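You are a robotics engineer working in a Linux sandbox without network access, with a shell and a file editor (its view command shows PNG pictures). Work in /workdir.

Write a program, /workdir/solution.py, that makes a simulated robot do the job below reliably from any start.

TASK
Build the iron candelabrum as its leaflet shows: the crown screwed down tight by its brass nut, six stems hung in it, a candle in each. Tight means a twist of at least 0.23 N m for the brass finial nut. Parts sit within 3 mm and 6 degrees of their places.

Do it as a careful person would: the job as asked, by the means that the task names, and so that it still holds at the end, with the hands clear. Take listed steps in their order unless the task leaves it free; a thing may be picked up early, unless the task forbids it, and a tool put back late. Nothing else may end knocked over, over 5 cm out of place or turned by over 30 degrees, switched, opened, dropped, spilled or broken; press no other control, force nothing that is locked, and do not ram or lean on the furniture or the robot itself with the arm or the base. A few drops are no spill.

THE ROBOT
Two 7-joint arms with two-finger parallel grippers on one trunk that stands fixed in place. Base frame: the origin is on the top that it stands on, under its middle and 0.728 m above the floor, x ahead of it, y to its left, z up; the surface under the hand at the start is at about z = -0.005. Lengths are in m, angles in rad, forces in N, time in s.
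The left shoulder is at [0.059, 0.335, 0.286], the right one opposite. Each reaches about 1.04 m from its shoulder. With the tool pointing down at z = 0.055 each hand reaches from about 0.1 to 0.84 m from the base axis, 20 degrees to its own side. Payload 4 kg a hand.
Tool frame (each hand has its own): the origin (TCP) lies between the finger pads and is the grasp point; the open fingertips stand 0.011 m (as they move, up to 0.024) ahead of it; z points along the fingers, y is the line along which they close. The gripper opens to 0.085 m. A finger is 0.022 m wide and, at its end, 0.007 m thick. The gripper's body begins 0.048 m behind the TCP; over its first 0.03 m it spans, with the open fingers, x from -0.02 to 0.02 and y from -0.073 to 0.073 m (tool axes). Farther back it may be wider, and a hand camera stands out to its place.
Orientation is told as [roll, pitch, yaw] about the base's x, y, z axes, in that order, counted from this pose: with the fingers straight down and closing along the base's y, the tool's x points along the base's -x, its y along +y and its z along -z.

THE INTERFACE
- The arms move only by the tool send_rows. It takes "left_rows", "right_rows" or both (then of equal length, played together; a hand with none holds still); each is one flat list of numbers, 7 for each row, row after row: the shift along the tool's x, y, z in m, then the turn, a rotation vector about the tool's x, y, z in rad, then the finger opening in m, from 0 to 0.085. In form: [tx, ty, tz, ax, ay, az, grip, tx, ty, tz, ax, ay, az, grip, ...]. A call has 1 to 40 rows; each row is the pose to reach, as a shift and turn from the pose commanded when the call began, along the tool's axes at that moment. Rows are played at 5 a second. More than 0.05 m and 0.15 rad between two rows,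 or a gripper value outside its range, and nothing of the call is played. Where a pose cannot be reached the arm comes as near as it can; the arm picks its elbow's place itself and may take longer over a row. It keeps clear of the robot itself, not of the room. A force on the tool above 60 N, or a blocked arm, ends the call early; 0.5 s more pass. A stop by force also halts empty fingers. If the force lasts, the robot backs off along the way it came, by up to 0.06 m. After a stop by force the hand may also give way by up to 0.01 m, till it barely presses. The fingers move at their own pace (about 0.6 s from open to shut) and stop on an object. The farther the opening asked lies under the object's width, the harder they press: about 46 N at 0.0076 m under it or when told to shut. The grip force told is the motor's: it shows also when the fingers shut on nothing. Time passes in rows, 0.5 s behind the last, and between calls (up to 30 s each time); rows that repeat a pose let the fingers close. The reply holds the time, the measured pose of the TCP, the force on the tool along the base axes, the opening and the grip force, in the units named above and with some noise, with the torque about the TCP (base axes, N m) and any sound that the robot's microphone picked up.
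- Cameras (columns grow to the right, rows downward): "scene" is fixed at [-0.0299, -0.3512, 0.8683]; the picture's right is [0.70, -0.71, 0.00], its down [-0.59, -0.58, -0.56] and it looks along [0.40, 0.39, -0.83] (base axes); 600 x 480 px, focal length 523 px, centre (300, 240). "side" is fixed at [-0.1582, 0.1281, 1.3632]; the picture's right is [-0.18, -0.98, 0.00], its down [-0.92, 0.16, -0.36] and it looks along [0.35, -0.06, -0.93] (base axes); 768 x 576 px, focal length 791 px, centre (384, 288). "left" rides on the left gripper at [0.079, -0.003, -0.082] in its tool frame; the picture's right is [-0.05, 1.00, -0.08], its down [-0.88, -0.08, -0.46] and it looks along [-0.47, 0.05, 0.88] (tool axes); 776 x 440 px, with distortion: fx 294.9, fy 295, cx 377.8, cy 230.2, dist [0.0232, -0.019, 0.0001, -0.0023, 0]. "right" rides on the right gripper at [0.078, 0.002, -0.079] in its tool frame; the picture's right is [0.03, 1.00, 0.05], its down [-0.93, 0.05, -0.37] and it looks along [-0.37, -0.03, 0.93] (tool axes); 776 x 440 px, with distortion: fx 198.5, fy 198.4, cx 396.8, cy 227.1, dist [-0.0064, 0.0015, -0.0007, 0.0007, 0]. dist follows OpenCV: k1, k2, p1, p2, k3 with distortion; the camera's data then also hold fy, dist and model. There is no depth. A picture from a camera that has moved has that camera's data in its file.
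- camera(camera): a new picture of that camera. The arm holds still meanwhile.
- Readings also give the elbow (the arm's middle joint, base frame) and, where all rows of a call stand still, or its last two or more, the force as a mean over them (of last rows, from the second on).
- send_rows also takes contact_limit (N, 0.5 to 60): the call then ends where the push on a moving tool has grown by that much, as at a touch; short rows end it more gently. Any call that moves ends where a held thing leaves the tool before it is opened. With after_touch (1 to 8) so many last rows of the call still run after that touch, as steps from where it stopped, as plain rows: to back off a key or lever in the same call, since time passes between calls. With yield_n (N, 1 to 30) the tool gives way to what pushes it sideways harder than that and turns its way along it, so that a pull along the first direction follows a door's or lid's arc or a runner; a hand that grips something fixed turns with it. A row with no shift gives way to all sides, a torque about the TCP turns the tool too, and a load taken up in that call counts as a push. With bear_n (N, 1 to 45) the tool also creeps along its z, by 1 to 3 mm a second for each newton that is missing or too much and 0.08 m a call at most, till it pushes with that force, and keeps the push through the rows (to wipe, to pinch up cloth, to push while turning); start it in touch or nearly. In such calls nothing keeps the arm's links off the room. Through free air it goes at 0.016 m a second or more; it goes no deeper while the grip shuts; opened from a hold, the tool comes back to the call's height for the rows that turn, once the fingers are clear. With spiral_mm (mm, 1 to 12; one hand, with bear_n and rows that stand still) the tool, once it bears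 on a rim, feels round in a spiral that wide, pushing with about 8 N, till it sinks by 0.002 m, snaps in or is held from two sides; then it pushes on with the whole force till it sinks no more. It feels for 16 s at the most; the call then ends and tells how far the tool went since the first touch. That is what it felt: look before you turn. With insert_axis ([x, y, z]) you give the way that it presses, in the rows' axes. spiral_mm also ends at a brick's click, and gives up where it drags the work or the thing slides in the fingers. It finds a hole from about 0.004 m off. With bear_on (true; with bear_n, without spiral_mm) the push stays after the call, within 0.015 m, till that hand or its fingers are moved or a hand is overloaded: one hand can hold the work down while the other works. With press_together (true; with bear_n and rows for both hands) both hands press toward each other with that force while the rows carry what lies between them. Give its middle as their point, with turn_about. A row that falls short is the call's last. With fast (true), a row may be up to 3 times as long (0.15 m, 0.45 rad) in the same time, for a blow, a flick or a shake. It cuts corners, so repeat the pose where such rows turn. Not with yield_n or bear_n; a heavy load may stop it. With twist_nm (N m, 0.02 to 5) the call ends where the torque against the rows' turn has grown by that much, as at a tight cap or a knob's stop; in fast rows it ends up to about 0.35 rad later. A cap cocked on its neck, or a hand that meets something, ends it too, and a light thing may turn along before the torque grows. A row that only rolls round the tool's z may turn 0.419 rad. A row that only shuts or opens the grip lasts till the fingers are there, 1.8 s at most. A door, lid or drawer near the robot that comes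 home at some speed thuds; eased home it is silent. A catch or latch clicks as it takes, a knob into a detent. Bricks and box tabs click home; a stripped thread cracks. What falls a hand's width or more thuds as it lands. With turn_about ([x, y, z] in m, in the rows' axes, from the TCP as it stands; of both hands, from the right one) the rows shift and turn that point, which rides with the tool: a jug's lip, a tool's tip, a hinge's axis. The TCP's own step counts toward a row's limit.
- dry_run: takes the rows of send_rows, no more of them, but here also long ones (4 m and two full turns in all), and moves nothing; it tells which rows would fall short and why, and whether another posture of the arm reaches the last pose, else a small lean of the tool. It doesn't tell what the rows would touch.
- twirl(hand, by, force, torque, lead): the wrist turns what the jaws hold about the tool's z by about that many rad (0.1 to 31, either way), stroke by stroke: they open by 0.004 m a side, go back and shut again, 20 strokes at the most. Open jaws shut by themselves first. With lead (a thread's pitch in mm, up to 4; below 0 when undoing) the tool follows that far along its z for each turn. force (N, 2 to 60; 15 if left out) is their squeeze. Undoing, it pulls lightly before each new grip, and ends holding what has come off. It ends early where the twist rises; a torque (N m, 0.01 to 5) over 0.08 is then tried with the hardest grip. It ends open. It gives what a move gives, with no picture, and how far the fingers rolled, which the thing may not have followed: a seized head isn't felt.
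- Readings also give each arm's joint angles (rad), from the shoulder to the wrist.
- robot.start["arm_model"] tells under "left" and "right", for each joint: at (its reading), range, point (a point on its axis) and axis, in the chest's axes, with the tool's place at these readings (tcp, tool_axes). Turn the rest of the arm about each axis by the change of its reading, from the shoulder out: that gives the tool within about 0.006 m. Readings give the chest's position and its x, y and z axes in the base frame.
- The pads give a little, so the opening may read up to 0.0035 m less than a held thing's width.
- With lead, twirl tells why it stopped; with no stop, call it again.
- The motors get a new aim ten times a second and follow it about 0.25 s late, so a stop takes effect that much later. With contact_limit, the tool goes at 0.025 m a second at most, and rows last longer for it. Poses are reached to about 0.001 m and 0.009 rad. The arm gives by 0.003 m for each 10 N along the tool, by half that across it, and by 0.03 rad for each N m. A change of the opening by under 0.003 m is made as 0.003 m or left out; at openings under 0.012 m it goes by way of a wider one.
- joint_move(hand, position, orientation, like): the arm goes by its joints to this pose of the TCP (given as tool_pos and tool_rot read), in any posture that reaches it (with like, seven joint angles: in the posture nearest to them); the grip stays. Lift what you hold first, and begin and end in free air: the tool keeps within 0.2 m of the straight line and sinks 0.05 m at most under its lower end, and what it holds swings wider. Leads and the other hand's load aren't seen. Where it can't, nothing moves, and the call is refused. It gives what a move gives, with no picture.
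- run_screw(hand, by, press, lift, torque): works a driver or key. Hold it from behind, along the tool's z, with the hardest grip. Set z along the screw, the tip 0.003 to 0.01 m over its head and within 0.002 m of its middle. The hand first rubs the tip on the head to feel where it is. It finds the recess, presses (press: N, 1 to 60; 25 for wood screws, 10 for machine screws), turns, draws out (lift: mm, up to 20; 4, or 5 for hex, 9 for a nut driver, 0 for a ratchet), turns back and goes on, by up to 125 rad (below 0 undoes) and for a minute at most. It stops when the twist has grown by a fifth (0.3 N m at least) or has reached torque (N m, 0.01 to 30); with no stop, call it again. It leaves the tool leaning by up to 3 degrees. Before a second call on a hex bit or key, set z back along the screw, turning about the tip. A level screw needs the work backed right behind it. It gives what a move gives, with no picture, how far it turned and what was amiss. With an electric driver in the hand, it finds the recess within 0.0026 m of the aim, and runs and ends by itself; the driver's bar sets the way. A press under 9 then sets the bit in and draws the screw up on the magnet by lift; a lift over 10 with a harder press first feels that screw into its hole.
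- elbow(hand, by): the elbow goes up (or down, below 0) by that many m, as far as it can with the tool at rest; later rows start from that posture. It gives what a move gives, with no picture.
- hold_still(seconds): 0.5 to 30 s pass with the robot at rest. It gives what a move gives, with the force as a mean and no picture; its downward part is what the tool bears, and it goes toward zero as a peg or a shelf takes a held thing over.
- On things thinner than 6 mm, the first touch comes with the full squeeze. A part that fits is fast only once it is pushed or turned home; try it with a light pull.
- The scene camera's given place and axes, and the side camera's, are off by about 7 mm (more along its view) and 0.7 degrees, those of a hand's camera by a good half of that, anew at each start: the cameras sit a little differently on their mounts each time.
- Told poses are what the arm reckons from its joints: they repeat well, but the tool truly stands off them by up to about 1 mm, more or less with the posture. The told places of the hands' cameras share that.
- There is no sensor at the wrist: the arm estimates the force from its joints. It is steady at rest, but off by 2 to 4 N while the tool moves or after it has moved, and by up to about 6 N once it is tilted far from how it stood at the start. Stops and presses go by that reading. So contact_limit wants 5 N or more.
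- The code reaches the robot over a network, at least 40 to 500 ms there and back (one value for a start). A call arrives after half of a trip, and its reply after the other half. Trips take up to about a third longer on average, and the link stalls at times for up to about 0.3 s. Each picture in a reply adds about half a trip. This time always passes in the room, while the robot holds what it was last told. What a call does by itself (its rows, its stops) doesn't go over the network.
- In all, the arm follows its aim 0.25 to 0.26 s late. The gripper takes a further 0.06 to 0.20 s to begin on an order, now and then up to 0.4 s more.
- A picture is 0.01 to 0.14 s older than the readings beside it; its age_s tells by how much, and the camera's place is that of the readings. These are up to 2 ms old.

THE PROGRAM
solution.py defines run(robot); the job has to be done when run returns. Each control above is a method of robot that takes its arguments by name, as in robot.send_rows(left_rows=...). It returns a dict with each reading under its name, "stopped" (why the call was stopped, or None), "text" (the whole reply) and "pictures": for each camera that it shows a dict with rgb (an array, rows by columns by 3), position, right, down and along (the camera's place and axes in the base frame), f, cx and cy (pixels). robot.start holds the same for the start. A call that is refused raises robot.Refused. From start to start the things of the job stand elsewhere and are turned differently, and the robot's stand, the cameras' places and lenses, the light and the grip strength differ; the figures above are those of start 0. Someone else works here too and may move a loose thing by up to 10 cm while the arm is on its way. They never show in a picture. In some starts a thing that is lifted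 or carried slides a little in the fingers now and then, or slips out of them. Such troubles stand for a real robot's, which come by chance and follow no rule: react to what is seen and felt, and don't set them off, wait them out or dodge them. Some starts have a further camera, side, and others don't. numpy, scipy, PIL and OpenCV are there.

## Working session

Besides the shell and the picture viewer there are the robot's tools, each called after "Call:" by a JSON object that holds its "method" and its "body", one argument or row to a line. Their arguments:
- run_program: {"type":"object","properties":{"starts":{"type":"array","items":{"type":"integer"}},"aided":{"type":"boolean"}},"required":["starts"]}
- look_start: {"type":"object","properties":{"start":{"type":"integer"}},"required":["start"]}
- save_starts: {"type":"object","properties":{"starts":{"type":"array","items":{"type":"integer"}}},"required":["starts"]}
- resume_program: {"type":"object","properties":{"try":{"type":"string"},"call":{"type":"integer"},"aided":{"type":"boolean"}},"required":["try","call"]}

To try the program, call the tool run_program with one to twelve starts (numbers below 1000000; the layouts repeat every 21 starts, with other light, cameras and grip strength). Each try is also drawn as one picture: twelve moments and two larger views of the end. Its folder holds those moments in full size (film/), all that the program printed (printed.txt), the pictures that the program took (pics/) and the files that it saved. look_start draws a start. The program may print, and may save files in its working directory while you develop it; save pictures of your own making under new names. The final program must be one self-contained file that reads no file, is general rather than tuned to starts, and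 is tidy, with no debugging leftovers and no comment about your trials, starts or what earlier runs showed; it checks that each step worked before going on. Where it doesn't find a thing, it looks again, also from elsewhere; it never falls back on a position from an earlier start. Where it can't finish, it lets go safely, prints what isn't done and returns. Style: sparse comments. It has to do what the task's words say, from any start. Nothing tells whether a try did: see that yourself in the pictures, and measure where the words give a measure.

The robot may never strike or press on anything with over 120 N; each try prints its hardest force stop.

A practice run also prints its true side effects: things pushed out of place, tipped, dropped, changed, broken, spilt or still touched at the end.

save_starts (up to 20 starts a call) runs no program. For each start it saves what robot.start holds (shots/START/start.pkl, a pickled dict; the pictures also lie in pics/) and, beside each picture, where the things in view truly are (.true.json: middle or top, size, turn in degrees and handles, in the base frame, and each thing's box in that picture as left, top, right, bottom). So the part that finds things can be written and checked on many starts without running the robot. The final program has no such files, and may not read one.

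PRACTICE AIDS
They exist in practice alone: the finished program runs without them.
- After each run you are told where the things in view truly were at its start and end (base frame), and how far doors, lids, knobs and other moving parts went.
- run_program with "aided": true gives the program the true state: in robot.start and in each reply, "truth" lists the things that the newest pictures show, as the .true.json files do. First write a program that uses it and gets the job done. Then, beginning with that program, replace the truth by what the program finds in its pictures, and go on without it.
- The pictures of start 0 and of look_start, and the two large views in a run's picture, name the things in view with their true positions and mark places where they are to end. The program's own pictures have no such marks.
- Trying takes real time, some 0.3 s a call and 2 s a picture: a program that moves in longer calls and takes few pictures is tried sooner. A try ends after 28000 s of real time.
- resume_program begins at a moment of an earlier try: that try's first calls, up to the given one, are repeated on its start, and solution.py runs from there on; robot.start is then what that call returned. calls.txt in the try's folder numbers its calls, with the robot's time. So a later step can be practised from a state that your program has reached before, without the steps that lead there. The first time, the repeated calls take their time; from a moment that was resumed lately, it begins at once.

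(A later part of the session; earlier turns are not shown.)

Call:
{"method": "run_program", "body": {
  "starts": [2,0,14],
  "aided": true
}}

```text
start 2: the program ran to its end; ended at 111 s after 47 calls; force stops 0; side effects: none; picture: runs/014_start2/film.png
truly, at the start (base frame, m): candelabrum foot middle [0.292, -0.224, 0.063], turned 144.0 degrees; iron crown ring middle [0.245, 0.088, 0.007], turned -22.0 degrees; iron candle stem middle [0.377, -0.36, 0.06], turned -86.0 degrees; thin dinner candle middle [0.26, -0.329, 0.043], turned -86.0 degrees; iron candle stem middle [0.381, -0.426, 0.06], turned -86.0 degrees; thin dinner candle middle [0.263, -0.374, 0.043], turned -86.0 degrees; iron candle stem middle [0.386, -0.491, 0.06], turned -86.0 degrees; thin dinner candle middle [0.266, -0.42, 0.043], turned -86.0 degrees; iron candle stem middle [0.442, -0.356, 0.06], turned -86.0 degrees; thin dinner candle middle [0.269, -0.465, 0.043], turned -86.0 degrees; iron candle stem middle [0.447, -0.422, 0.06], turned -86.0 degrees; thin dinner candle middle [0.272, -0.511, 0.043], turned -86.0 degrees; iron candle stem middle [0.451, -0.487, 0.06], turned -86.0 degrees; thin dinner candle middle [0.275, -0.556, 0.043], turned -86.0 degrees; brass finial nut middle [0.233, -0.049, 0.009], turned -10.0 degrees; candelabrum leaflet middle [0.494, -0.08, 0.114], turned -86.0 degrees
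truly, at the end (base frame, m): candelabrum foot middle [0.292, -0.224, 0.063], turned 144.0 degrees; iron crown ring middle [0.245, 0.088, 0.007], turned -22.0 degrees; iron candle stem middle [0.377, -0.36, 0.06], turned -86.0 degrees; thin dinner candle middle [0.26, -0.329, 0.043], turned -86.0 degrees; iron candle stem middle [0.381, -0.426, 0.06], turned -86.0 degrees; thin dinner candle middle [0.263, -0.374, 0.043], turned -86.0 degrees; iron candle stem middle [0.386, -0.491, 0.06], turned -86.0 degrees; thin dinner candle middle [0.266, -0.42, 0.043], turned -86.0 degrees; iron candle stem middle [0.442, -0.356, 0.06], turned -86.0 degrees; thin dinner candle middle [0.269, -0.465, 0.043], turned -86.0 degrees; iron candle stem middle [0.447, -0.422, 0.06], turned -86.0 degrees; thin dinner candle middle [0.272, -0.511, 0.043], turned -86.0 degrees; iron candle stem middle [0.451, -0.487, 0.06], turned -86.0 degrees; thin dinner candle middle [0.275, -0.556, 0.043], turned -86.0 degrees; brass finial nut middle [0.233, -0.049, 0.009], turned -10.0 degrees; candelabrum leaflet middle [0.494, -0.08, 0.114], turned -86.0 degrees

start 0: the program ran to its end; ended at 93 s after 47 calls; force stops 0; side effects: none; picture: runs/014_start0/film.png
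truly, at the start (base frame, m): candelabrum foot middle [0.346, 0.125, 0.068], turned 40.0 degrees; iron crown ring middle [0.246, 0.43, 0.008], turned -88.0 degrees; iron candle stem middle [0.38, -0.032, 0.065], turned -84.0 degrees; thin dinner candle middle [0.247, -0.003, 0.046], turned -84.0 degrees; iron candle stem middle [0.387, -0.101, 0.065], turned -84.0 degrees; thin dinner candle middle [0.252, -0.051, 0.046], turned -84.0 degrees; iron candle stem middle [0.394, -0.17, 0.065], turned -84.0 degrees; thin dinner candle middle [0.257, -0.099, 0.046], turned -84.0 degrees; iron candle stem middle [0.449, -0.024, 0.065], turned -84.0 degrees; thin dinner candle middle [0.262, -0.147, 0.046], turned -84.0 degrees; iron candle stem middle [0.456, -0.094, 0.065], turned -84.0 degrees; thin dinner candle middle [0.267, -0.195, 0.046], turned -84.0 degrees; iron candle stem middle [0.553, -0.141, 0.012], turned 133.0 degrees; thin dinner candle middle [0.272, -0.243, 0.046], turned -84.0 degrees; brass finial nut middle [0.18, 0.217, 0.01], turned 121.0 degrees; candelabrum leaflet middle [0.538, 0.282, 0.118], turned -80.0 degrees
truly, at the end (base frame, m): candelabrum foot middle [0.346, 0.125, 0.068], turned 40.0 degrees; iron crown ring middle [0.246, 0.43, 0.008], turned -88.0 degrees; iron candle stem middle [0.38, -0.032, 0.065], turned -84.0 degrees; thin dinner candle middle [0.247, -0.003, 0.046], turned -84.0 degrees; iron candle stem middle [0.387, -0.101, 0.065], turned -84.0 degrees; thin dinner candle middle [0.252, -0.051, 0.046], turned -84.0 degrees; iron candle stem middle [0.394, -0.17, 0.065], turned -84.0 degrees; thin dinner candle middle [0.257, -0.099, 0.046], turned -84.0 degrees; iron candle stem middle [0.449, -0.024, 0.065],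 turned -84.0 degrees; thin dinner candle middle [0.262, -0.147, 0.046], turned -84.0 degrees; iron candle stem middle [0.456, -0.094, 0.065], turned -84.0 degrees; thin dinner candle middle [0.267, -0.195, 0.046], turned -84.0 degrees; iron candle stem middle [0.553, -0.141, 0.012], turned 133.0 degrees; thin dinner candle middle [0.272, -0.243, 0.046], turned -84.0 degrees; brass finial nut middle [0.18, 0.217, 0.01], turned 121.0 degrees; candelabrum leaflet middle [0.538, 0.282, 0.118], turned -80.0 degrees

start 14: the program ran to its end; ended at 100 s after 47 calls; force stops 0; side effects: none; picture: runs/014_start14/film.png
truly, at the start (base frame, m): candelabrum foot middle [0.333, 0.028, 0.061], turned 8.0 degrees; iron crown ring middle [0.329, 0.368, 0.005], turned -74.0 degrees; iron candle stem middle [0.338, -0.112, 0.058], turned -94.0 degrees; thin dinner candle middle [0.217, -0.066, 0.04], turned -94.0 degrees; iron candle stem middle [0.333, -0.177, 0.058], turned -94.0 degrees; thin dinner candle middle [0.214, -0.111, 0.04], turned -94.0 degrees; iron candle stem middle [0.329, -0.242, 0.058], turned -94.0 degrees; thin dinner candle middle [0.211, -0.156, 0.04], turned -94.0 degrees; iron candle stem middle [0.403, -0.116, 0.058], turned -94.0 degrees; thin dinner candle middle [0.208, -0.201, 0.04], turned -94.0 degrees; iron candle stem middle [0.472, -0.17, 0.009], turned -136.0 degrees; thin dinner candle middle [0.205, -0.246, 0.04], turned -94.0 degrees; iron candle stem middle [0.535, -0.24, 0.009], turned -29.0 degrees; thin dinner candle middle [0.202, -0.291, 0.04], turned -94.0 degrees; brass finial nut middle [0.129, 0.177, 0.007], turned -29.0 degrees; small red wine bottle middle [0.173, -0.512, 0.022], turned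 86.0 degrees
truly, at the end (base frame, m): candelabrum foot middle [0.333, 0.028, 0.061], turned 8.0 degrees; iron crown ring middle [0.329, 0.368, 0.005], turned -74.0 degrees; iron candle stem middle [0.338, -0.112, 0.058], turned -94.0 degrees; thin dinner candle middle [0.217, -0.066, 0.04], turned -94.0 degrees; iron candle stem middle [0.333, -0.177, 0.058], turned -94.0 degrees; thin dinner candle middle [0.214, -0.111, 0.04], turned -94.0 degrees; iron candle stem middle [0.329, -0.242, 0.058], turned -94.0 degrees; thin dinner candle middle [0.211, -0.156, 0.04], turned -94.0 degrees; iron candle stem middle [0.403, -0.116, 0.058], turned -94.0 degrees; thin dinner candle middle [0.208, -0.201, 0.04], turned -94.0 degrees; iron candle stem middle [0.472, -0.17, 0.009], turned -136.0 degrees; thin dinner candle middle [0.205, -0.246, 0.04], turned -94.0 degrees; iron candle stem middle [0.535, -0.24, 0.009], turned -29.0 degrees; thin dinner candle middle [0.202, -0.291, 0.04], turned -94.0 degrees; brass finial nut middle [0.129, 0.177, 0.007], turned -29.0 degrees; candelabrum leaflet middle [0.561, 0.208, 0.112], turned -94.0 degrees
```

```bash
cd /workdir && ls runs | tail -5 && tail -40 runs/014_start2/printed.txt && wc -l src/*.py dev/log.py
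```

```text
013_start6
013_start7
014_start0
014_start14
014_start2
     candle [259.4 -328.9 0.3] t0.2 m0.48 missing [] hints []
STEP at call 47 t110 cpu28 [0, 0, 0, 0]
CRASH Traceback (most recent call last):
  File "solution.py", line 2202, in run
    try: _run(r)
         ~~~~^^^
  File "solution.py", line 2124, in run
    builder.build()
    ~~~~~~~~~~~~~^^
  File "solution.py", line 2100, in build
    self.work()
    ~~~~~~~~~^^
  File "solution.py", line 2107, in work
    if self.step():
       ~~~~~~~~~^^
  File "solution.py", line 2153, in g
    r = f(s, *a, **k)
  File "solution.py", line 2074, in step
    if not bench.mounted(CROWN) and self.prepare():
                                    ~~~~~~~~~~~~^^
  File "solution.py", line 2052, in prepare
    if self.make_room():
       ~~~~~~~~~~~~~~^^
  File "solution.py", line 1940, in make_room
    staying = cost(np.zeros(3))
  File "solution.py", line 1938, in cost
    return min(self.crowding(reach, foot.at(0) + shift, yaw) for yaw in CROWN_YAWS) + 40 * norm(shift)
           ~~~^^^^^^^^^^^^^^^^^^^^^^^^^^^^^^^^^^^^^^^^^^^^^^^^^^^^^^^^^^^^^^^^^^^^^
  File "solution.py", line 1938, in <genexpr>
    return min(self.crowding(reach, foot.at(0) + shift, yaw) for yaw in CROWN_YAWS) + 40 * norm(shift)
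               ~~~~~~~~~~~~~^^^^^^^^^^^^^^^^^^^^^^^^^^^^^^^^
  File "solution.py", line 1926, in crowding
    return 1500 * max(0.008 - gap, 0) + 60 * np.maximum(0.01 - reach.room(placed(T, hands)), 0).sum()
                                                                          ~~~~~~^^^^^^^^^^
  File "solution.py", line 241, in placed
    centres = balls[:, :3] @ np.swapaxes(T[..., :3, :3], -1, -2) + T[..., None, :3, 3]
              ~~~~~~~~~~~~~^~~~~~~~~~~~~~~~~~~~~~~~~~~~~~~~~~~~~
ValueError: matmul: Input operand 1 has a mismatch in its core dimension 0, with gufunc signature (n?,k),(k,m?)->(n?,m?) (size 3 is different from 4)

END t110 cpu28 calls 47 pics 22                                                                                                                                                                                                                                                                                                                                                                                                                                                                                                                                                                                                                                                                                                                                                                                                                                                                                                                                                                                                                                                                                                                                                                                                                                                                                                                                                                                                                                                                                                                                                                                                                                                                                                                                                                                             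                                                                                                                                                                                                                                                                                                                                                                                                                                                                                                                                                                                                                                                                                                                                                                                                                                                                                                                                                                                                                                                                                                                                                                                                                                                                                                                                                                                                                                                                                                                                                                                                                                                                                                                                                                                                                                                                                                                                                                                                                                                                                                                                                                                                                                                                                                                                                                    
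   110 src/00_base.py
    78 src/10_kin.py
    86 src/15_hand.py
    86 src/20_view.py
   161 src/30_shape.py
    42 src/35_parts.py
   105 src/40_fit.py
    76 src/42_calib.py
    85 src/43_stereo.py
    82 src/45_find.py
   185 src/47_small.py
    95 src/55_bench.py
   160 src/60_arm.py
    50 src/70_plan.py
   151 src/72_grips.py
   106 src/80_look.py
   124 src/82_stock.py
   133 src/85_skills.py
   210 src/90_job.py
    80 dev/log.py
  2205 total
```

```bash
cd /workdir && cat src/00_base.py src/10_kin.py src/15_hand.py src/20_view.py src/30_shape.py src/35_parts.py
```

```text
"""Builds the iron candelabrum: crown, brass nut, six stems, six candles."""
import copy
import functools
import itertools
from dataclasses import dataclass, field

import cv2
import numpy as np
from scipy import fft, ndimage, optimize, spatial
from scipy.spatial.transform import Rotation

EX, EY, EZ = np.eye(3)
TOOL_DOWN = np.diag([-1.0, 1.0, -1.0])
WIDE = 0.085


# ---------------------------------------------------------------- geometry

def norm(v):
    return np.linalg.norm(v, axis=-1)


def unit(v):
    v = np.asarray(v, float)
    return v / np.maximum(norm(v), 1e-12)[..., None]


def rot(vector):
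    return cv2.Rodrigues(np.asarray(vector, float))[0]


def rotvec(R):
    return Rotation.from_matrix(R).as_rotvec()


def pose(R=np.eye(3), p=(0, 0, 0)):
    T = np.eye(4)
    T[:3, :3], T[:3, 3] = R, p
    return T


def inverse(T):
    return pose(T[:3, :3].T, -T[:3, :3].T @ T[:3, 3])


def carry(T, points):
    return np.asarray(points) @ T[:3, :3].T + T[:3, 3]


def shifted(T, by):
    return pose(T[:3, :3], T[:3, 3] + by)


def turned(T, vector, about):
    R = rot(vector)
    return pose(R @ T[:3, :3], about + R @ (T[:3, 3] - about))


def between(A, B, share):
    turn = rotvec(A[:3, :3].T @ B[:3, :3])
    return pose(A[:3, :3] @ rot(turn * share), A[:3, 3] + share * (B[:3, 3] - A[:3, 3]))


def apart(A, B):
    return norm(A[:3, 3] - B[:3, 3]), norm(rotvec(A[:3, :3].T @ B[:3, :3]))


def heading(angle):
    return np.stack([np.cos(angle), np.sin(angle), np.zeros_like(angle)], -1)


def wrap(angle):
    return (angle + np.pi) % (2 * np.pi) - np.pi


def angle_of(a, b):
    return float(np.arccos(np.clip(unit(a) @ unit(b), -1, 1)))


def swing(a, b):
    """Rotation vector of the shortest turn that takes direction a to b."""
    normal = np.cross(a, b)
    if norm(normal) < 1e-9:
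        normal = np.cross(a, EX if abs(a[0]) < 0.9 else EY)
    return unit(normal) * angle_of(a, b)


def along_axis(axis, p):
    return pose(rot(swing(EZ, unit(axis))), p)


def voxels(points, size):
    cells = np.floor(points / size).astype(np.int64) + 2 ** 15
    return points[np.unique(cells @ (2 ** 32, 2 ** 16, 1), return_index=True)[1]]


def tool_down(p, yaw):
    return pose(rot(EZ * yaw) @ TOOL_DOWN, p)


def from_readings(position, angles):
    return pose(Rotation.from_euler('xyz', angles).as_matrix() @ TOOL_DOWN, position)


def as_angles(T):
    R = T[:3, :3] @ TOOL_DOWN
    return [float(np.arctan2(R[2, 1], R[2, 2])), float(-np.arcsin(np.clip(R[2, 0], -1, 1))),
            float(np.arctan2(R[1, 0], R[0, 0]))]


# ---------------------------------------------------------------- arm kinematics

def turns_about(axis, angles):
    K = np.cross(np.eye(3), axis)
    angles = np.asarray(angles)[..., None, None]
    return np.eye(3) + np.sin(angles) * K + (1 - np.cos(angles)) * (K @ K)


class Chain:
    """One arm, from the model that the robot tells."""

    def __init__(self, model, chest):
        self.axes, self.points = [], []
        back = chest.copy()
        for axis, point, at in zip(unit(model['axis']), np.array(model['point']), model['at']):
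            self.axes.append(back[:3, :3] @ axis)
            self.points.append(carry(back, point))
            back = back @ turned(np.eye(4), -at * axis, point)
        self.home = back @ pose(np.array(model['tool_axes']).T, model['tcp'])
        self.low, self.high = np.array(model['range']).T
        self.signs = np.sign(np.sum(self.axes, axis=1))
        self.shoulder = np.array([*self.points[0][:2], self.points[1][2]])
        self.upper, self.fore, self.hand = np.diff([p[2] for p in self.points[1::2]] + [self.home[2, 3]])

    def forward(self, q):
        """Tool poses, joint places and joint axes for an array of postures."""
        q = np.asarray(q)
        R, p = np.broadcast_to(np.eye(3), q.shape[:-1] + (3, 3)), np.zeros(q.shape[:-1] + (3,))
        places, axes = [], []
        for j, (axis, point) in enumerate(zip(self.axes, self.points)):
            places.append(R @ point + p)
            axes.append(R @ axis)
            R = R @ turns_about(axis, q[..., j])
            p = places[-1] - R @ point
        T = np.zeros(q.shape[:-1] + (4, 4))
        T[..., :3, :3], T[..., :3, 3], T[..., 3, 3] = R, p, 1
        return T @ self.home, np.stack(places, -2), np.stack(axes, -2)

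    def margin(self, q):
        return np.minimum(q - self.low, self.high - q)

    def postures(self, T, swivels=(0, -0.4, 0.4, -0.8, 0.8)):
        """Rough postures that put the tool at T, with the elbow swung by these angles from its top."""
        reach = T[:3, 3] - self.hand * T[:3, 2] - self.shoulder
        span = norm(reach)
        bend = (span ** 2 - self.upper ** 2 - self.fore ** 2) / (2 * self.upper * self.fore)
        if abs(bend) >= 1:
            return np.zeros((0, 7))
        q4, out = np.arccos(bend), reach / span
        top = unit(EZ - out[2] * out)
        swivels = np.asarray(swivels, float)[:, None]
        side = np.cos(swivels) * top + np.sin(swivels) * np.cross(out, top)
        lift = np.arctan2(self.fore * np.sin(q4), self.upper + self.fore * bend)
        z, y = np.cos(lift) * out + np.sin(lift) * side, np.cross(side, out)
        upper = np.stack([np.cross(y, z), y, z], -1)
        wrist = np.swapaxes(upper @ rot(EY * q4), 1, 2) @ T[:3, :3] @ self.home[:3, :3].T

        def zyz(R, s):
            return np.stack([np.arctan2(s * R[:, 1, 2], s * R[:, 0, 2]), s * np.arccos(np.clip(R[:, 2, 2], -1, 1)),
                             np.arctan2(s * R[:, 2, 1], -s * R[:, 2, 0])], -1)

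        q = self.signs * np.vstack([np.hstack([zyz(upper, a), np.full((len(z), 1), q4), zyz(wrist, b)])
                                    for a in (1, -1) for b in (1, -1)])
        return q[self.margin(q).min(axis=1) > 0]

    def solve(self, T, q):
        """The posture next to q that puts the tool at T, or None."""
        for _ in range(12):
            now, places, axes = self.forward(q)
            error = np.r_[T[:3, 3] - now[:3, 3], 0.3 * cv2.Rodrigues(T[:3, :3] @ now[:3, :3].T)[0].ravel()]
            if norm(error) < 3e-4:
                return q
            J = np.hstack([np.cross(axes, now[:3, 3] - places), 0.3 * axes]).T
            step = J.T @ np.linalg.solve(J @ J.T + 1e-5 * np.eye(6), error)
            q = q + step * min(1, 0.4 / abs(step).max())
        return None


# ---------------------------------------------------------------- shape of the robot

def fingertip(opening):
    """How far the fingertips stand ahead of the TCP."""
    return np.sqrt(0.0575 ** 2 - (opening / 2 - 0.0057) ** 2) - 0.033


def knuckle(opening):
    drive = 0.8 * (1 - opening / WIDE) - 0.13
    return 0.0306 + 0.0318 * np.cos(drive), -0.0835 + 0.0318 * np.sin(drive)


def finger_blocks(opening):
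    """The links of both fingers, each as the eight corners of a block in the tool frame."""
    w, tip, (ky, kz) = opening / 2, fingertip(opening), knuckle(opening)
    outlines = [
        (0.011, [(w, tip), (w + 0.0075, tip), (w, tip - 0.038), (w + 0.0075, tip - 0.038)]),
        (0.008, [(w + 0.006, tip - 0.005), (w + 0.009, tip - 0.005), (w + 0.006, tip - 0.036), (w + 0.017, tip - 0.036)]),
        (0.014, [(w + 0.002, tip - 0.037), (w + 0.018, tip - 0.035), (w + 0.002, tip - 0.052), (w + 0.032, tip - 0.048)]),
        (0.0198, [(w + 0.001, tip - 0.038), (w + 0.014, tip - 0.041), (0.006, -0.074), (0.022, -0.081)]),
        (0.0198, [(w + 0.018, tip - 0.046), (w + 0.032, tip - 0.045), (ky - 0.008, kz), (ky + 0.008, kz)])]
    return [np.array([(sx * x, sy * y, z) for sx in (-1, 1) for y, z in corners])
            for x, corners in outlines for sy in (-1, 1)]


def block(low, high):
    return np.array([(x, y, z) for x in (low[0], high[0]) for z in (low[2], high[2]) for y in (low[1], high[1])])


def skin(corners, step):
    """Points on the faces of an eight-cornered block."""
    c = corners.reshape(2, 2, 2, 3)
    weights = []
    for k in range(3):
        t = np.linspace(0, 1, int(np.ceil(norm(np.diff(c, axis=k)).max() / step)) + 1)
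        weights.append(np.stack([1 - t, t], 1))
    grid = np.einsum('ia,jb,kc,abcd->ijkd', *weights, c)
    outer = np.ones(grid.shape[:3], bool)
    outer[1:-1, 1:-1, 1:-1] = False
    return grid[outer]


PALM = block((-0.03, -0.04, -0.095), (0.03, 0.04, -0.064))


def beads(a, b, radius):
    """Balls (x, y, z, radius) that fill a rod."""
    centres = np.linspace(a, b, int(np.ceil(norm(np.subtract(b, a)) / min(1.2 * radius, 0.03))) + 1)
    return np.c_[centres, np.full(len(centres), radius)]


def placed(T, balls):
    centres = balls[:, :3] @ np.swapaxes(T[..., :3, :3], -1, -2) + T[..., None, :3, 3]
    return np.concatenate([centres, np.broadcast_to(balls[:, 3:], centres.shape[:-1] + (1,))], -1)


@functools.lru_cache(64)
def hand_balls(opening):
    w, tip = opening / 2, fingertip(opening)
    half = [beads((x, w + 0.004, tip - 0.004), (x, w + 0.004, tip - 0.032), 0.004) for x in (-0.007, 0, 0.007)]
    half += [[(x, w + y, tip, 0) for x in (-0.011, 0.011) for y in (0, 0.007)],
             beads((0, w + 0.007, tip - 0.018), (0, w + 0.010, tip - 0.034), 0.007)]
    for x in (-0.01, 0.01):
        half += [beads((x, w + 0.010, tip - 0.044), (x, 0.014, -0.078), 0.0105),
                 beads((x, w + 0.022, tip - 0.050), (x, *knuckle(opening)), 0.0105)]
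    half = np.vstack(half + [[(0, 0.016, -0.092, 0.03)]])
    return np.vstack([half, half * (1, -1, 1, 1), beads((0, 0, -0.12), (0, 0, -0.31), 0.047), CAMERA_BALLS])


CAMERA_BALLS = np.array([(0.083, 0, -0.096, 0.025), (0.055, 0, -0.11, 0.022),
                         (0.058, 0.025, -0.158, 0.025), (0.058, -0.025, -0.158, 0.025)])
MAST_BALLS = np.vstack([beads((0, 0, 0), (0, 0, 0.08), 0.05), beads((0.055, 0, 0.105), (-0.09, 0, 0.115), 0.038),
                        beads((-0.02, 0, 0.15), (-0.166, 0, 0.736), 0.025), beads((-0.166, 0, 0.736), (-0.18, 0, 0.93), 0.05),
                        beads((-0.1, -0.07, 0.83), (-0.1, 0.07, 0.83), 0.065)])
BALL_SKIN = unit([v for v in itertools.product((-1, 0, 1), repeat=3) if any(v)])


def arm_balls(places):
    """Balls along the upper arm (the first eight) and the forearm, from the places of the joints."""
    shares = np.linspace(0.38, 1, 8)[:, None], np.linspace(0.125, 1, 8)[:, None]
    centres = np.concatenate([places[..., None, j, :] * (1 - s) + places[..., None, j + 2, :] * s
                              for j, s in zip((1, 3), shares)], -2)
    radii = np.array([0.05] * 5 + [0.065] * 4 + [0.05] * 7)[:, None]
    return np.concatenate([centres, np.broadcast_to(radii, centres.shape[:-1] + (1,))], -1)


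# ---------------------------------------------------------------- pictures

class Mount:
    """How a camera truly sits, as a correction of its told pose, and the tone in which it shows iron."""

    def __init__(self):
        self.fix, self.iron = np.zeros(6), np.array([3.7, 0.17, 0.27])


class View:
    """A picture from a hand's camera; tool and opening tell how the hand stood, body where the rest of the robot was."""

    def __init__(self, picture, mount, tool=None, opening=WIDE, body=MAST_BALLS):
        self.rgb = np.ascontiguousarray(picture['rgb'], np.uint8)
        self.size = self.rgb.shape[1::-1]
        u, _, vt = np.linalg.svd(np.array([picture[k] for k in ('right', 'down', 'along')], float).T)
        self.told = pose(u @ vt, picture['position'])
        self.f = np.array([picture['f'], picture.get('fy', picture['f'])], float)
        self.centre = np.array([picture['cx'], picture['cy']], float) - 0.5
        self.dist = np.array(picture.get('dist', np.zeros(5)), float)
        self.mount, self.tool, self.opening, self.body = mount, tool, opening, body
        self.refresh()

    def refresh(self):
        self.T = self.told @ pose(rot(self.mount.fix[3:]), self.mount.fix[:3])
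        self.eye, self.ahead = self.T[:3, 3], unit(self.T[:3, 2] - 0.2 * self.T[:3, 1])
        self._open = None

    def project(self, points):
        """Pixels of the points, far outside the picture for those that the lens cannot see."""
        local = (np.asarray(points) - self.eye) @ self.T[:3, :3]
        depth = np.maximum(local[..., 2], 1e-4)
        x, y = local[..., 0] / depth, local[..., 1] / depth
        k1, k2, p1, p2, k3 = self.dist
        widest = 1.08 * norm((np.abs(self.centre - np.divide(self.size, 2)) + np.divide(self.size, 2)) / self.f) ** 2
        r2 = x * x + y * y
        near = r2 < widest
        r2 = np.minimum(r2, widest)
        gain = 1 + r2 * (k1 + r2 * (k2 + r2 * k3)) + 2 * (p1 * y + p2 * x) * near
        return np.clip(np.stack([x * gain + p2 * r2, y * gain + p1 * r2], -1) * self.f + self.centre, -9000, 9000)

    def local_rays(self, pixels):
        K = np.array([[self.f[0], 0, self.centre[0]], [0, self.f[1], self.centre[1]], [0, 0, 1]])
        flat = cv2.undistortPointsIter(np.asarray(pixels, float).reshape(-1, 1, 2), K, self.dist, None, None,
                                       (cv2.TERM_CRITERIA_COUNT, 25, 0)).reshape(-1, 2)
        return unit(np.c_[flat, np.ones(len(flat))])

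    def rays(self, pixels):
        return self.local_rays(pixels) @ self.T[:3, :3].T

    @property
    def open(self):
        """Mask of the pixels that the robot does not cover."""
        if self._open is None:
            mask = np.ones(self.size[::-1], np.uint8)
            own = [] if self.tool is None else [carry(self.tool, b) for b in finger_blocks(self.opening) + [PALM]]
            for points in own + [ball[:3] + 1.2 * ball[3] * BALL_SKIN for ball in self.body]:
                points = points[(points - self.eye) @ self.T[:3, 2] > 0.005]
                if len(points) > 2:
                    cv2.fillConvexPoly(mask, cv2.convexHull(self.project(points).astype(np.int32)), 0)
            self._open = cv2.erode(mask, np.ones((5, 5), np.uint8), borderValue=0)
        return self._open

    def smooth(self):
        return cv2.GaussianBlur(self.rgb.astype(np.float32), (0, 0), 0.7)

    def sees(self, pixels):
        return sample(self.open, pixels, cv2.INTER_NEAREST) > 0


def sample(image, pixels, method=cv2.INTER_LINEAR):
    flat = pixels.reshape(-1, 2).astype(np.float32)
    count = len(flat)
    flat = np.pad(flat, ((0, 512 - count % 512), (0, 0))).reshape(-1, 512, 2)
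    values = cv2.remap(image, flat, None, method).reshape(-1, *image.shape[2:])[:count]
    return values.reshape(pixels.shape[:-1] + image.shape[2:])


def meet(a, u, b, v):
    """Distances along the rays a + s u and b + t v to where they pass closest."""
    uv, gap = np.sum(u * v, -1), b - a
    ug, vg = np.sum(u * gap, -1), np.sum(v * gap, -1)
    det = np.maximum(1 - uv ** 2, 1e-9)
    return (ug - uv * vg) / det, (uv * ug - vg) / det


# ---------------------------------------------------------------- shapes of the parts

class Lathe:
    """A solid of revolution; its profile runs from the bottom outward, up and inward, as (radius, height) in mm."""

    def __init__(self, profile, at=(0, 0, 0)):
        self.profile, self.at = np.array(profile, float) / 1000, np.array(at, float)
        self.a, self.b = self.profile[:-1], self.profile[1:]
        self.run = unit(self.b - self.a)
        self.out = np.c_[self.run[:, 1], -self.run[:, 0]]
        low, high = self.profile[:, 1].min(), self.profile[:, 1].max()
        self.middle = self.at + EZ * (low + high) / 2
        self.bound = norm(self.profile - (0, (low + high) / 2)).max()
        self._stations = {}

    def stations(self, step):
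        if step not in self._stations:
            ring = [(i, 2 * np.pi * (k + 0.37) / n) for i, (r, _) in enumerate(self.a) if r > 0
                    for n in [int(2 * np.pi * r / step) + 1] for k in range(n)]
            line = [(i, (k + 0.5) / n) for i, length in enumerate(norm(self.b - self.a)) if abs(self.out[i, 0]) > 0.05
                    for n in [round(length / step)] for k in range(n)]
            (i, angle), (j, share) = np.reshape(ring, (-1, 2)).T, np.reshape(line, (-1, 2)).T
            i, j, radial = i.astype(int), j.astype(int), heading(angle)
            points, before, after = (radial * v[:, :1] + EZ * v[:, 1:] for v in (self.a[i], self.out[i - 1], self.out[i]))
            convex = np.sum(self.run[i - 1] * self.out[i], 1) > 0
            self._stations[step] = (points, np.cross(EZ, radial), before, after, convex, j,
                                    self.a[j] + share[:, None] * (self.b - self.a)[j])
        return self._stations[step]

    def edges(self, eye, step):
        """Points, tangents and outward directions (zero on a crease) of the edges seen from eye."""
        eye = eye - self.at
        points, tangents, before, after, convex, j, spot = self.stations(step)
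        front = [np.sum(n * (eye - points), 1) > 0 for n in (before, after)]
        rim = (front[0] != front[1]) & convex
        keep = rim | (front[0] & front[1] & (np.sum(before * after, 1) < 0.8))
        out = self.out[j]
        cosine = (spot[:, 0] - out[:, 1] * (eye[2] - spot[:, 1]) / out[:, 0]) / max(np.hypot(eye[0], eye[1]), 1e-6)
        on = np.tile(np.flatnonzero((abs(cosine) < 1) & (out[:, 0] > 0)), 2)
        radial = heading(np.arctan2(eye[1], eye[0]) + np.arccos(cosine[on]) * np.repeat([-1, 1], len(on) // 2))
        flank = [radial * v[:, :1] + EZ * v[:, 1:] for v in (spot[on], self.run[j[on]], out[on])]
        return (np.vstack([points[keep], flank[0]]) + self.at, np.vstack([tangents[keep], flank[1]]),
                np.vstack([(unit(before + after) * rim[:, None])[keep], flank[2]]))

    def hides(self, points, eye):
        hidden = np.zeros(len(points), bool)
        d, p = unit(eye - points), points - self.middle
        near = np.sum(p * p, 1) - np.minimum(np.sum(p * d, 1), 0) ** 2 < (self.bound + 1e-4) ** 2
        if not near.any():
            return hidden
        (px, py, pz), (dx, dy, dz) = (points[near] - self.at).T[:, :, None], d[near].T[:, :, None]
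        nr, nz = self.out.T
        level, slope = np.sum(self.out * self.a, 1) - nz * pz, -nz * dz
        a = nr ** 2 * (dx * dx + dy * dy) - slope ** 2 + 1e-12
        b = nr ** 2 * (px * dx + py * dy) - level * slope
        gap = b * b - a * (nr ** 2 * (px * px + py * py) - level ** 2)
        t = (-b + np.sqrt(np.maximum(gap, 0)) * np.array([-1, 1])[:, None, None]) / a
        r, z = np.hypot(px + t * dx, py + t * dy) - self.a[:, 0], pz + t * dz - self.a[:, 1]
        along = r * self.run[:, 0] + z * self.run[:, 1]
        hidden[near] = ((t > 0.001) & (abs(r * nr + z * nz) < 1e-6) & (along > 0)
                        & (along < norm(self.b - self.a))).any(axis=(0, 2))
        return hidden

    def surface(self, step):
        rings = np.vstack([np.linspace(a, b, int(norm(b - a) / step) + 1, endpoint=False) for a, b in zip(self.a, self.b)])
        return self.at + np.vstack([r * heading(np.linspace(0, 2 * np.pi, int(2 * np.pi * r / step) + 1, endpoint=False))
                                    + z * EZ for r, z in rings])


class Bar:
    """A box between two corners (mm), turned about z."""

    def __init__(self, low, high, yaw=0.0):
        self.low, self.high, self.R = np.array(low) / 1000, np.array(high) / 1000, rot(EZ * yaw)
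        self._stations = {}

    def edges(self, eye, step):
        if step not in self._stations:
            rows, half, axes = [], (self.high - self.low) / 2, np.eye(3)
            for k, s, t in itertools.product(range(3), (-1, 1), (-1, 1)):
                m, n, count = s * axes[k - 1], t * axes[k - 2], round(2 * half[k] / step)
                rows += [(self.low + half * (1 + m + n + axes[k] * ((2 * i + 1) / count - 1)), axes[k], m, n)
                         for i in range(count)]
            self._stations[step] = np.moveaxis(np.reshape(rows, (-1, 4, 3)) @ self.R.T, 1, 0)
        points, tangents, before, after = self._stations[step]
        front = [np.sum(n * (eye - points), 1) > 0 for n in (before, after)]
        keep = front[0] | front[1]
        return points[keep], tangents[keep], (unit(before + after) * (front[0] != front[1])[:, None])[keep]

    def hides(self, points, eye):
        p, d = points @ self.R, unit(eye - points) @ self.R + 1e-12
        a, b = (self.low - p) / d, (self.high - p) / d
        return np.maximum(np.minimum(a, b).max(axis=1), 0) + 0.0005 < np.maximum(a, b).min(axis=1)

    def surface(self, step):
        return skin(block(self.low, self.high), step) @ self.R.T


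class Shape:
    def __init__(self, name, solids, step, showing=0.005):
        self.name, self.solids, self.step, self.showing = name, solids, step, showing
        self.points = np.vstack([s.surface(0.004) for s in solids])
        across, heights = self.points[:, :2], self.points[:, 2]
        core = np.c_[unit(across) * np.maximum(norm(across) - 0.0045, 0)[:, None], np.clip(heights, 0.0045, heights.max() - 0.0045)]
        self.core = voxels(core, 3 * step)

    def hides(self, points, eye):
        return np.any([s.hides(points, eye) for s in self.solids], axis=0)

    def edges(self, eye, step):
        points, tangents, outward = (np.vstack(v) for v in zip(*(s.edges(eye, step) for s in self.solids)))
        keep = ~self.hides(points, eye)
        return points[keep], tangents[keep], outward[keep]


@dataclass(eq=False)
class Thing:
    shape: Shape
    T: np.ndarray
    size: float
    match: float = 0.0

    @property
    def axis(self):
        return self.T[:3, 2]

    def at(self, height):
        return self.T[:3, 3] + self.axis * height * self.size

    def moved(self, T):
        return Thing(self.shape, T, self.size, self.match)

    def local(self, points):
        return (points - self.T[:3, 3]) @ self.T[:3, :3] / self.size

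    def points(self):
        return carry(self.T, self.shape.points * self.size)

    def balls(self):
        return np.c_[carry(self.T, self.shape.core * self.size), np.full(len(self.shape.core), 0.0035)]

    def is_at(self, other, within=0.006):
        return self.shape is other.shape and norm(self.at(0.03) - other.at(0.03)) < within and self.axis @ other.axis > 0.85

    def hides(self, points, eye):
        return self.shape.hides(self.local(points), self.local(eye))

    def edges(self, view, others=(), thin=1):
        """Its edges in a view: places, unit normals in the picture (outward on the outline), outline flags."""
        points, tangents, outward = self.shape.edges(self.local(view.eye), self.shape.step * thin)
        points, R = carry(self.T, points * self.size), self.T[:3, :3]
        keep = np.ones(len(points), bool)
        for other in others:
            keep &= ~other.hides(points, view.eye)
        points, tangents, outward = points[keep], tangents[keep] @ R.T, outward[keep] @ R.T
        here, on, off = view.project(np.stack([points, points + 1e-4 * tangents, points + 1e-4 * outward]))
        normals = unit(on - here)[:, ::-1] * (1, -1)
        normals[np.sum(normals * (off - here), 1) < 0] *= -1
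        return points, normals, outward.any(axis=1)


def arc(radius, height, start, end, count):
    return [(radius * np.cos(a), height + radius * np.sin(a)) for a in np.radians(np.linspace(start, end, count))]


def tube(inner, outer, height, at=(0, 0, 0)):
    return Lathe([(inner, 0), (outer, 0), (outer, height), (inner, height), (inner, 0)], at)


# Nominal measures of the kit; one size factor, found in the pictures, scales them all.
COLLAR_TOP, STUD_TOP = 0.1204, 0.1458
HUB_TOP, EYE_TOP, RING_TOP, RING_RADIUS = 0.0113, 0.0154, 0.0268, 0.0740
NUT_TOP = 0.045
STEM_SEAT, CUP_FLOOR, CUP_TOP = 0.0776, 0.0897, 0.111
CANDLE_TOP, CANDLE_PITCH = 0.0915, 0.0483
RACK_TOP, STRIP_TOP, STRIP_FLOOR = 0.092, 0.0233, 0.0057
EYES = 0.1111 * heading(np.arange(6) * np.pi / 3)
RACK_HOLES = np.array([(0.0696 * i, 0.0348 * j, RACK_TOP) for i in (-1, 0, 1) for j in (-1, 1)])
STRIP_HOLES = np.array([(CANDLE_PITCH * (i - 2.5), 0, STRIP_FLOOR) for i in range(6)])

FOOT = Shape('foot', [Lathe([(0, 0), (72.2, 0), (72.2, 10), (19.5, 24.5), (8.95, 36.4), *arc(14.5, 72.8, -51, 51, 6),
                             (8.95, 111.4), (17.3, 116.5), (17.3, 120.4), (3.7, 120.4), (3.7, 145.8), (0, 145.8)])], 0.003)
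CROWN = Shape('crown', [tube(72.3, 76.5, 26.8), tube(4.26, 17.35, 11.3)] + [tube(6.37, 10.03, 15.4, at) for at in EYES]
              + [Bar((17, -2.25, 0), (101.5, 2.25, 6.4), k * np.pi / 3) for k in range(6)], 0.005)
NUT = Shape('nut', [Lathe([(0, 0), (11.4, 0), (11.4, 3.5), (15.4, 3.5), (15.4, 17.2), (5.6, 21.8), (8.9, 28.2),
                           (8.9, 31.2), (1, 45), (0, 45)])], 0.002)
STEM = Shape('stem', [Lathe([(0, 0), *arc(4.9, 4.9, -60, 50, 4), (5.75, 60.2), (5.75, 77.6), (9.9, 77.6), (9.9, 82.3),
                             (25.9, 87.7), (25.9, 89.9), (12.65, 89.7), (12.65, 111), (10.03, 111), (10.03, 89.7),
                             (0, 89.7)])], 0.0025, 0.08)
CANDLE = Shape('candle', [Lathe([(0, 0), (9.65, 0), (9.65, 83), (1.2, 91.5), (0, 91.5)])], 0.002)
RACK = Shape('rack', [Bar((-106.2, -59.8, 79), (106.2, 59.8, 92)), Bar((-106.2, -59.8, 0), (-93.1, 59.8, 79.6)),
                      Bar((93.1, -59.8, 0), (106.2, 59.8, 79.6))], 0.008)
STRIP = Shape('strip', [Bar((-144.9, -21.2, 0), (144.9, 21.2, 23.3))], 0.008)

COUNTS = {FOOT: 1, CROWN: 1, RACK: 1, STRIP: 1, NUT: 1, STEM: 6, CANDLE: 6}
# What carries each part and where: in the kit, and in the finished candelabrum.
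HOLES = {STEM: (RACK, RACK_HOLES - EZ * STEM_SEAT), CANDLE: (STRIP, STRIP_HOLES)}
SEATS = {CROWN: (FOOT, [EZ * COLLAR_TOP]), NUT: (CROWN, [EZ * HUB_TOP]), STEM: (CROWN, EYES + EZ * (EYE_TOP - STEM_SEAT)),
         CANDLE: (STEM, [EZ * CUP_FLOOR])}
# How far each part goes down from where it first meets its seat.
ENTRY = {CROWN: STUD_TOP - COLLAR_TOP, NUT: STUD_TOP - COLLAR_TOP - HUB_TOP, STEM: STEM_SEAT, CANDLE: CUP_TOP - CUP_FLOOR}
```

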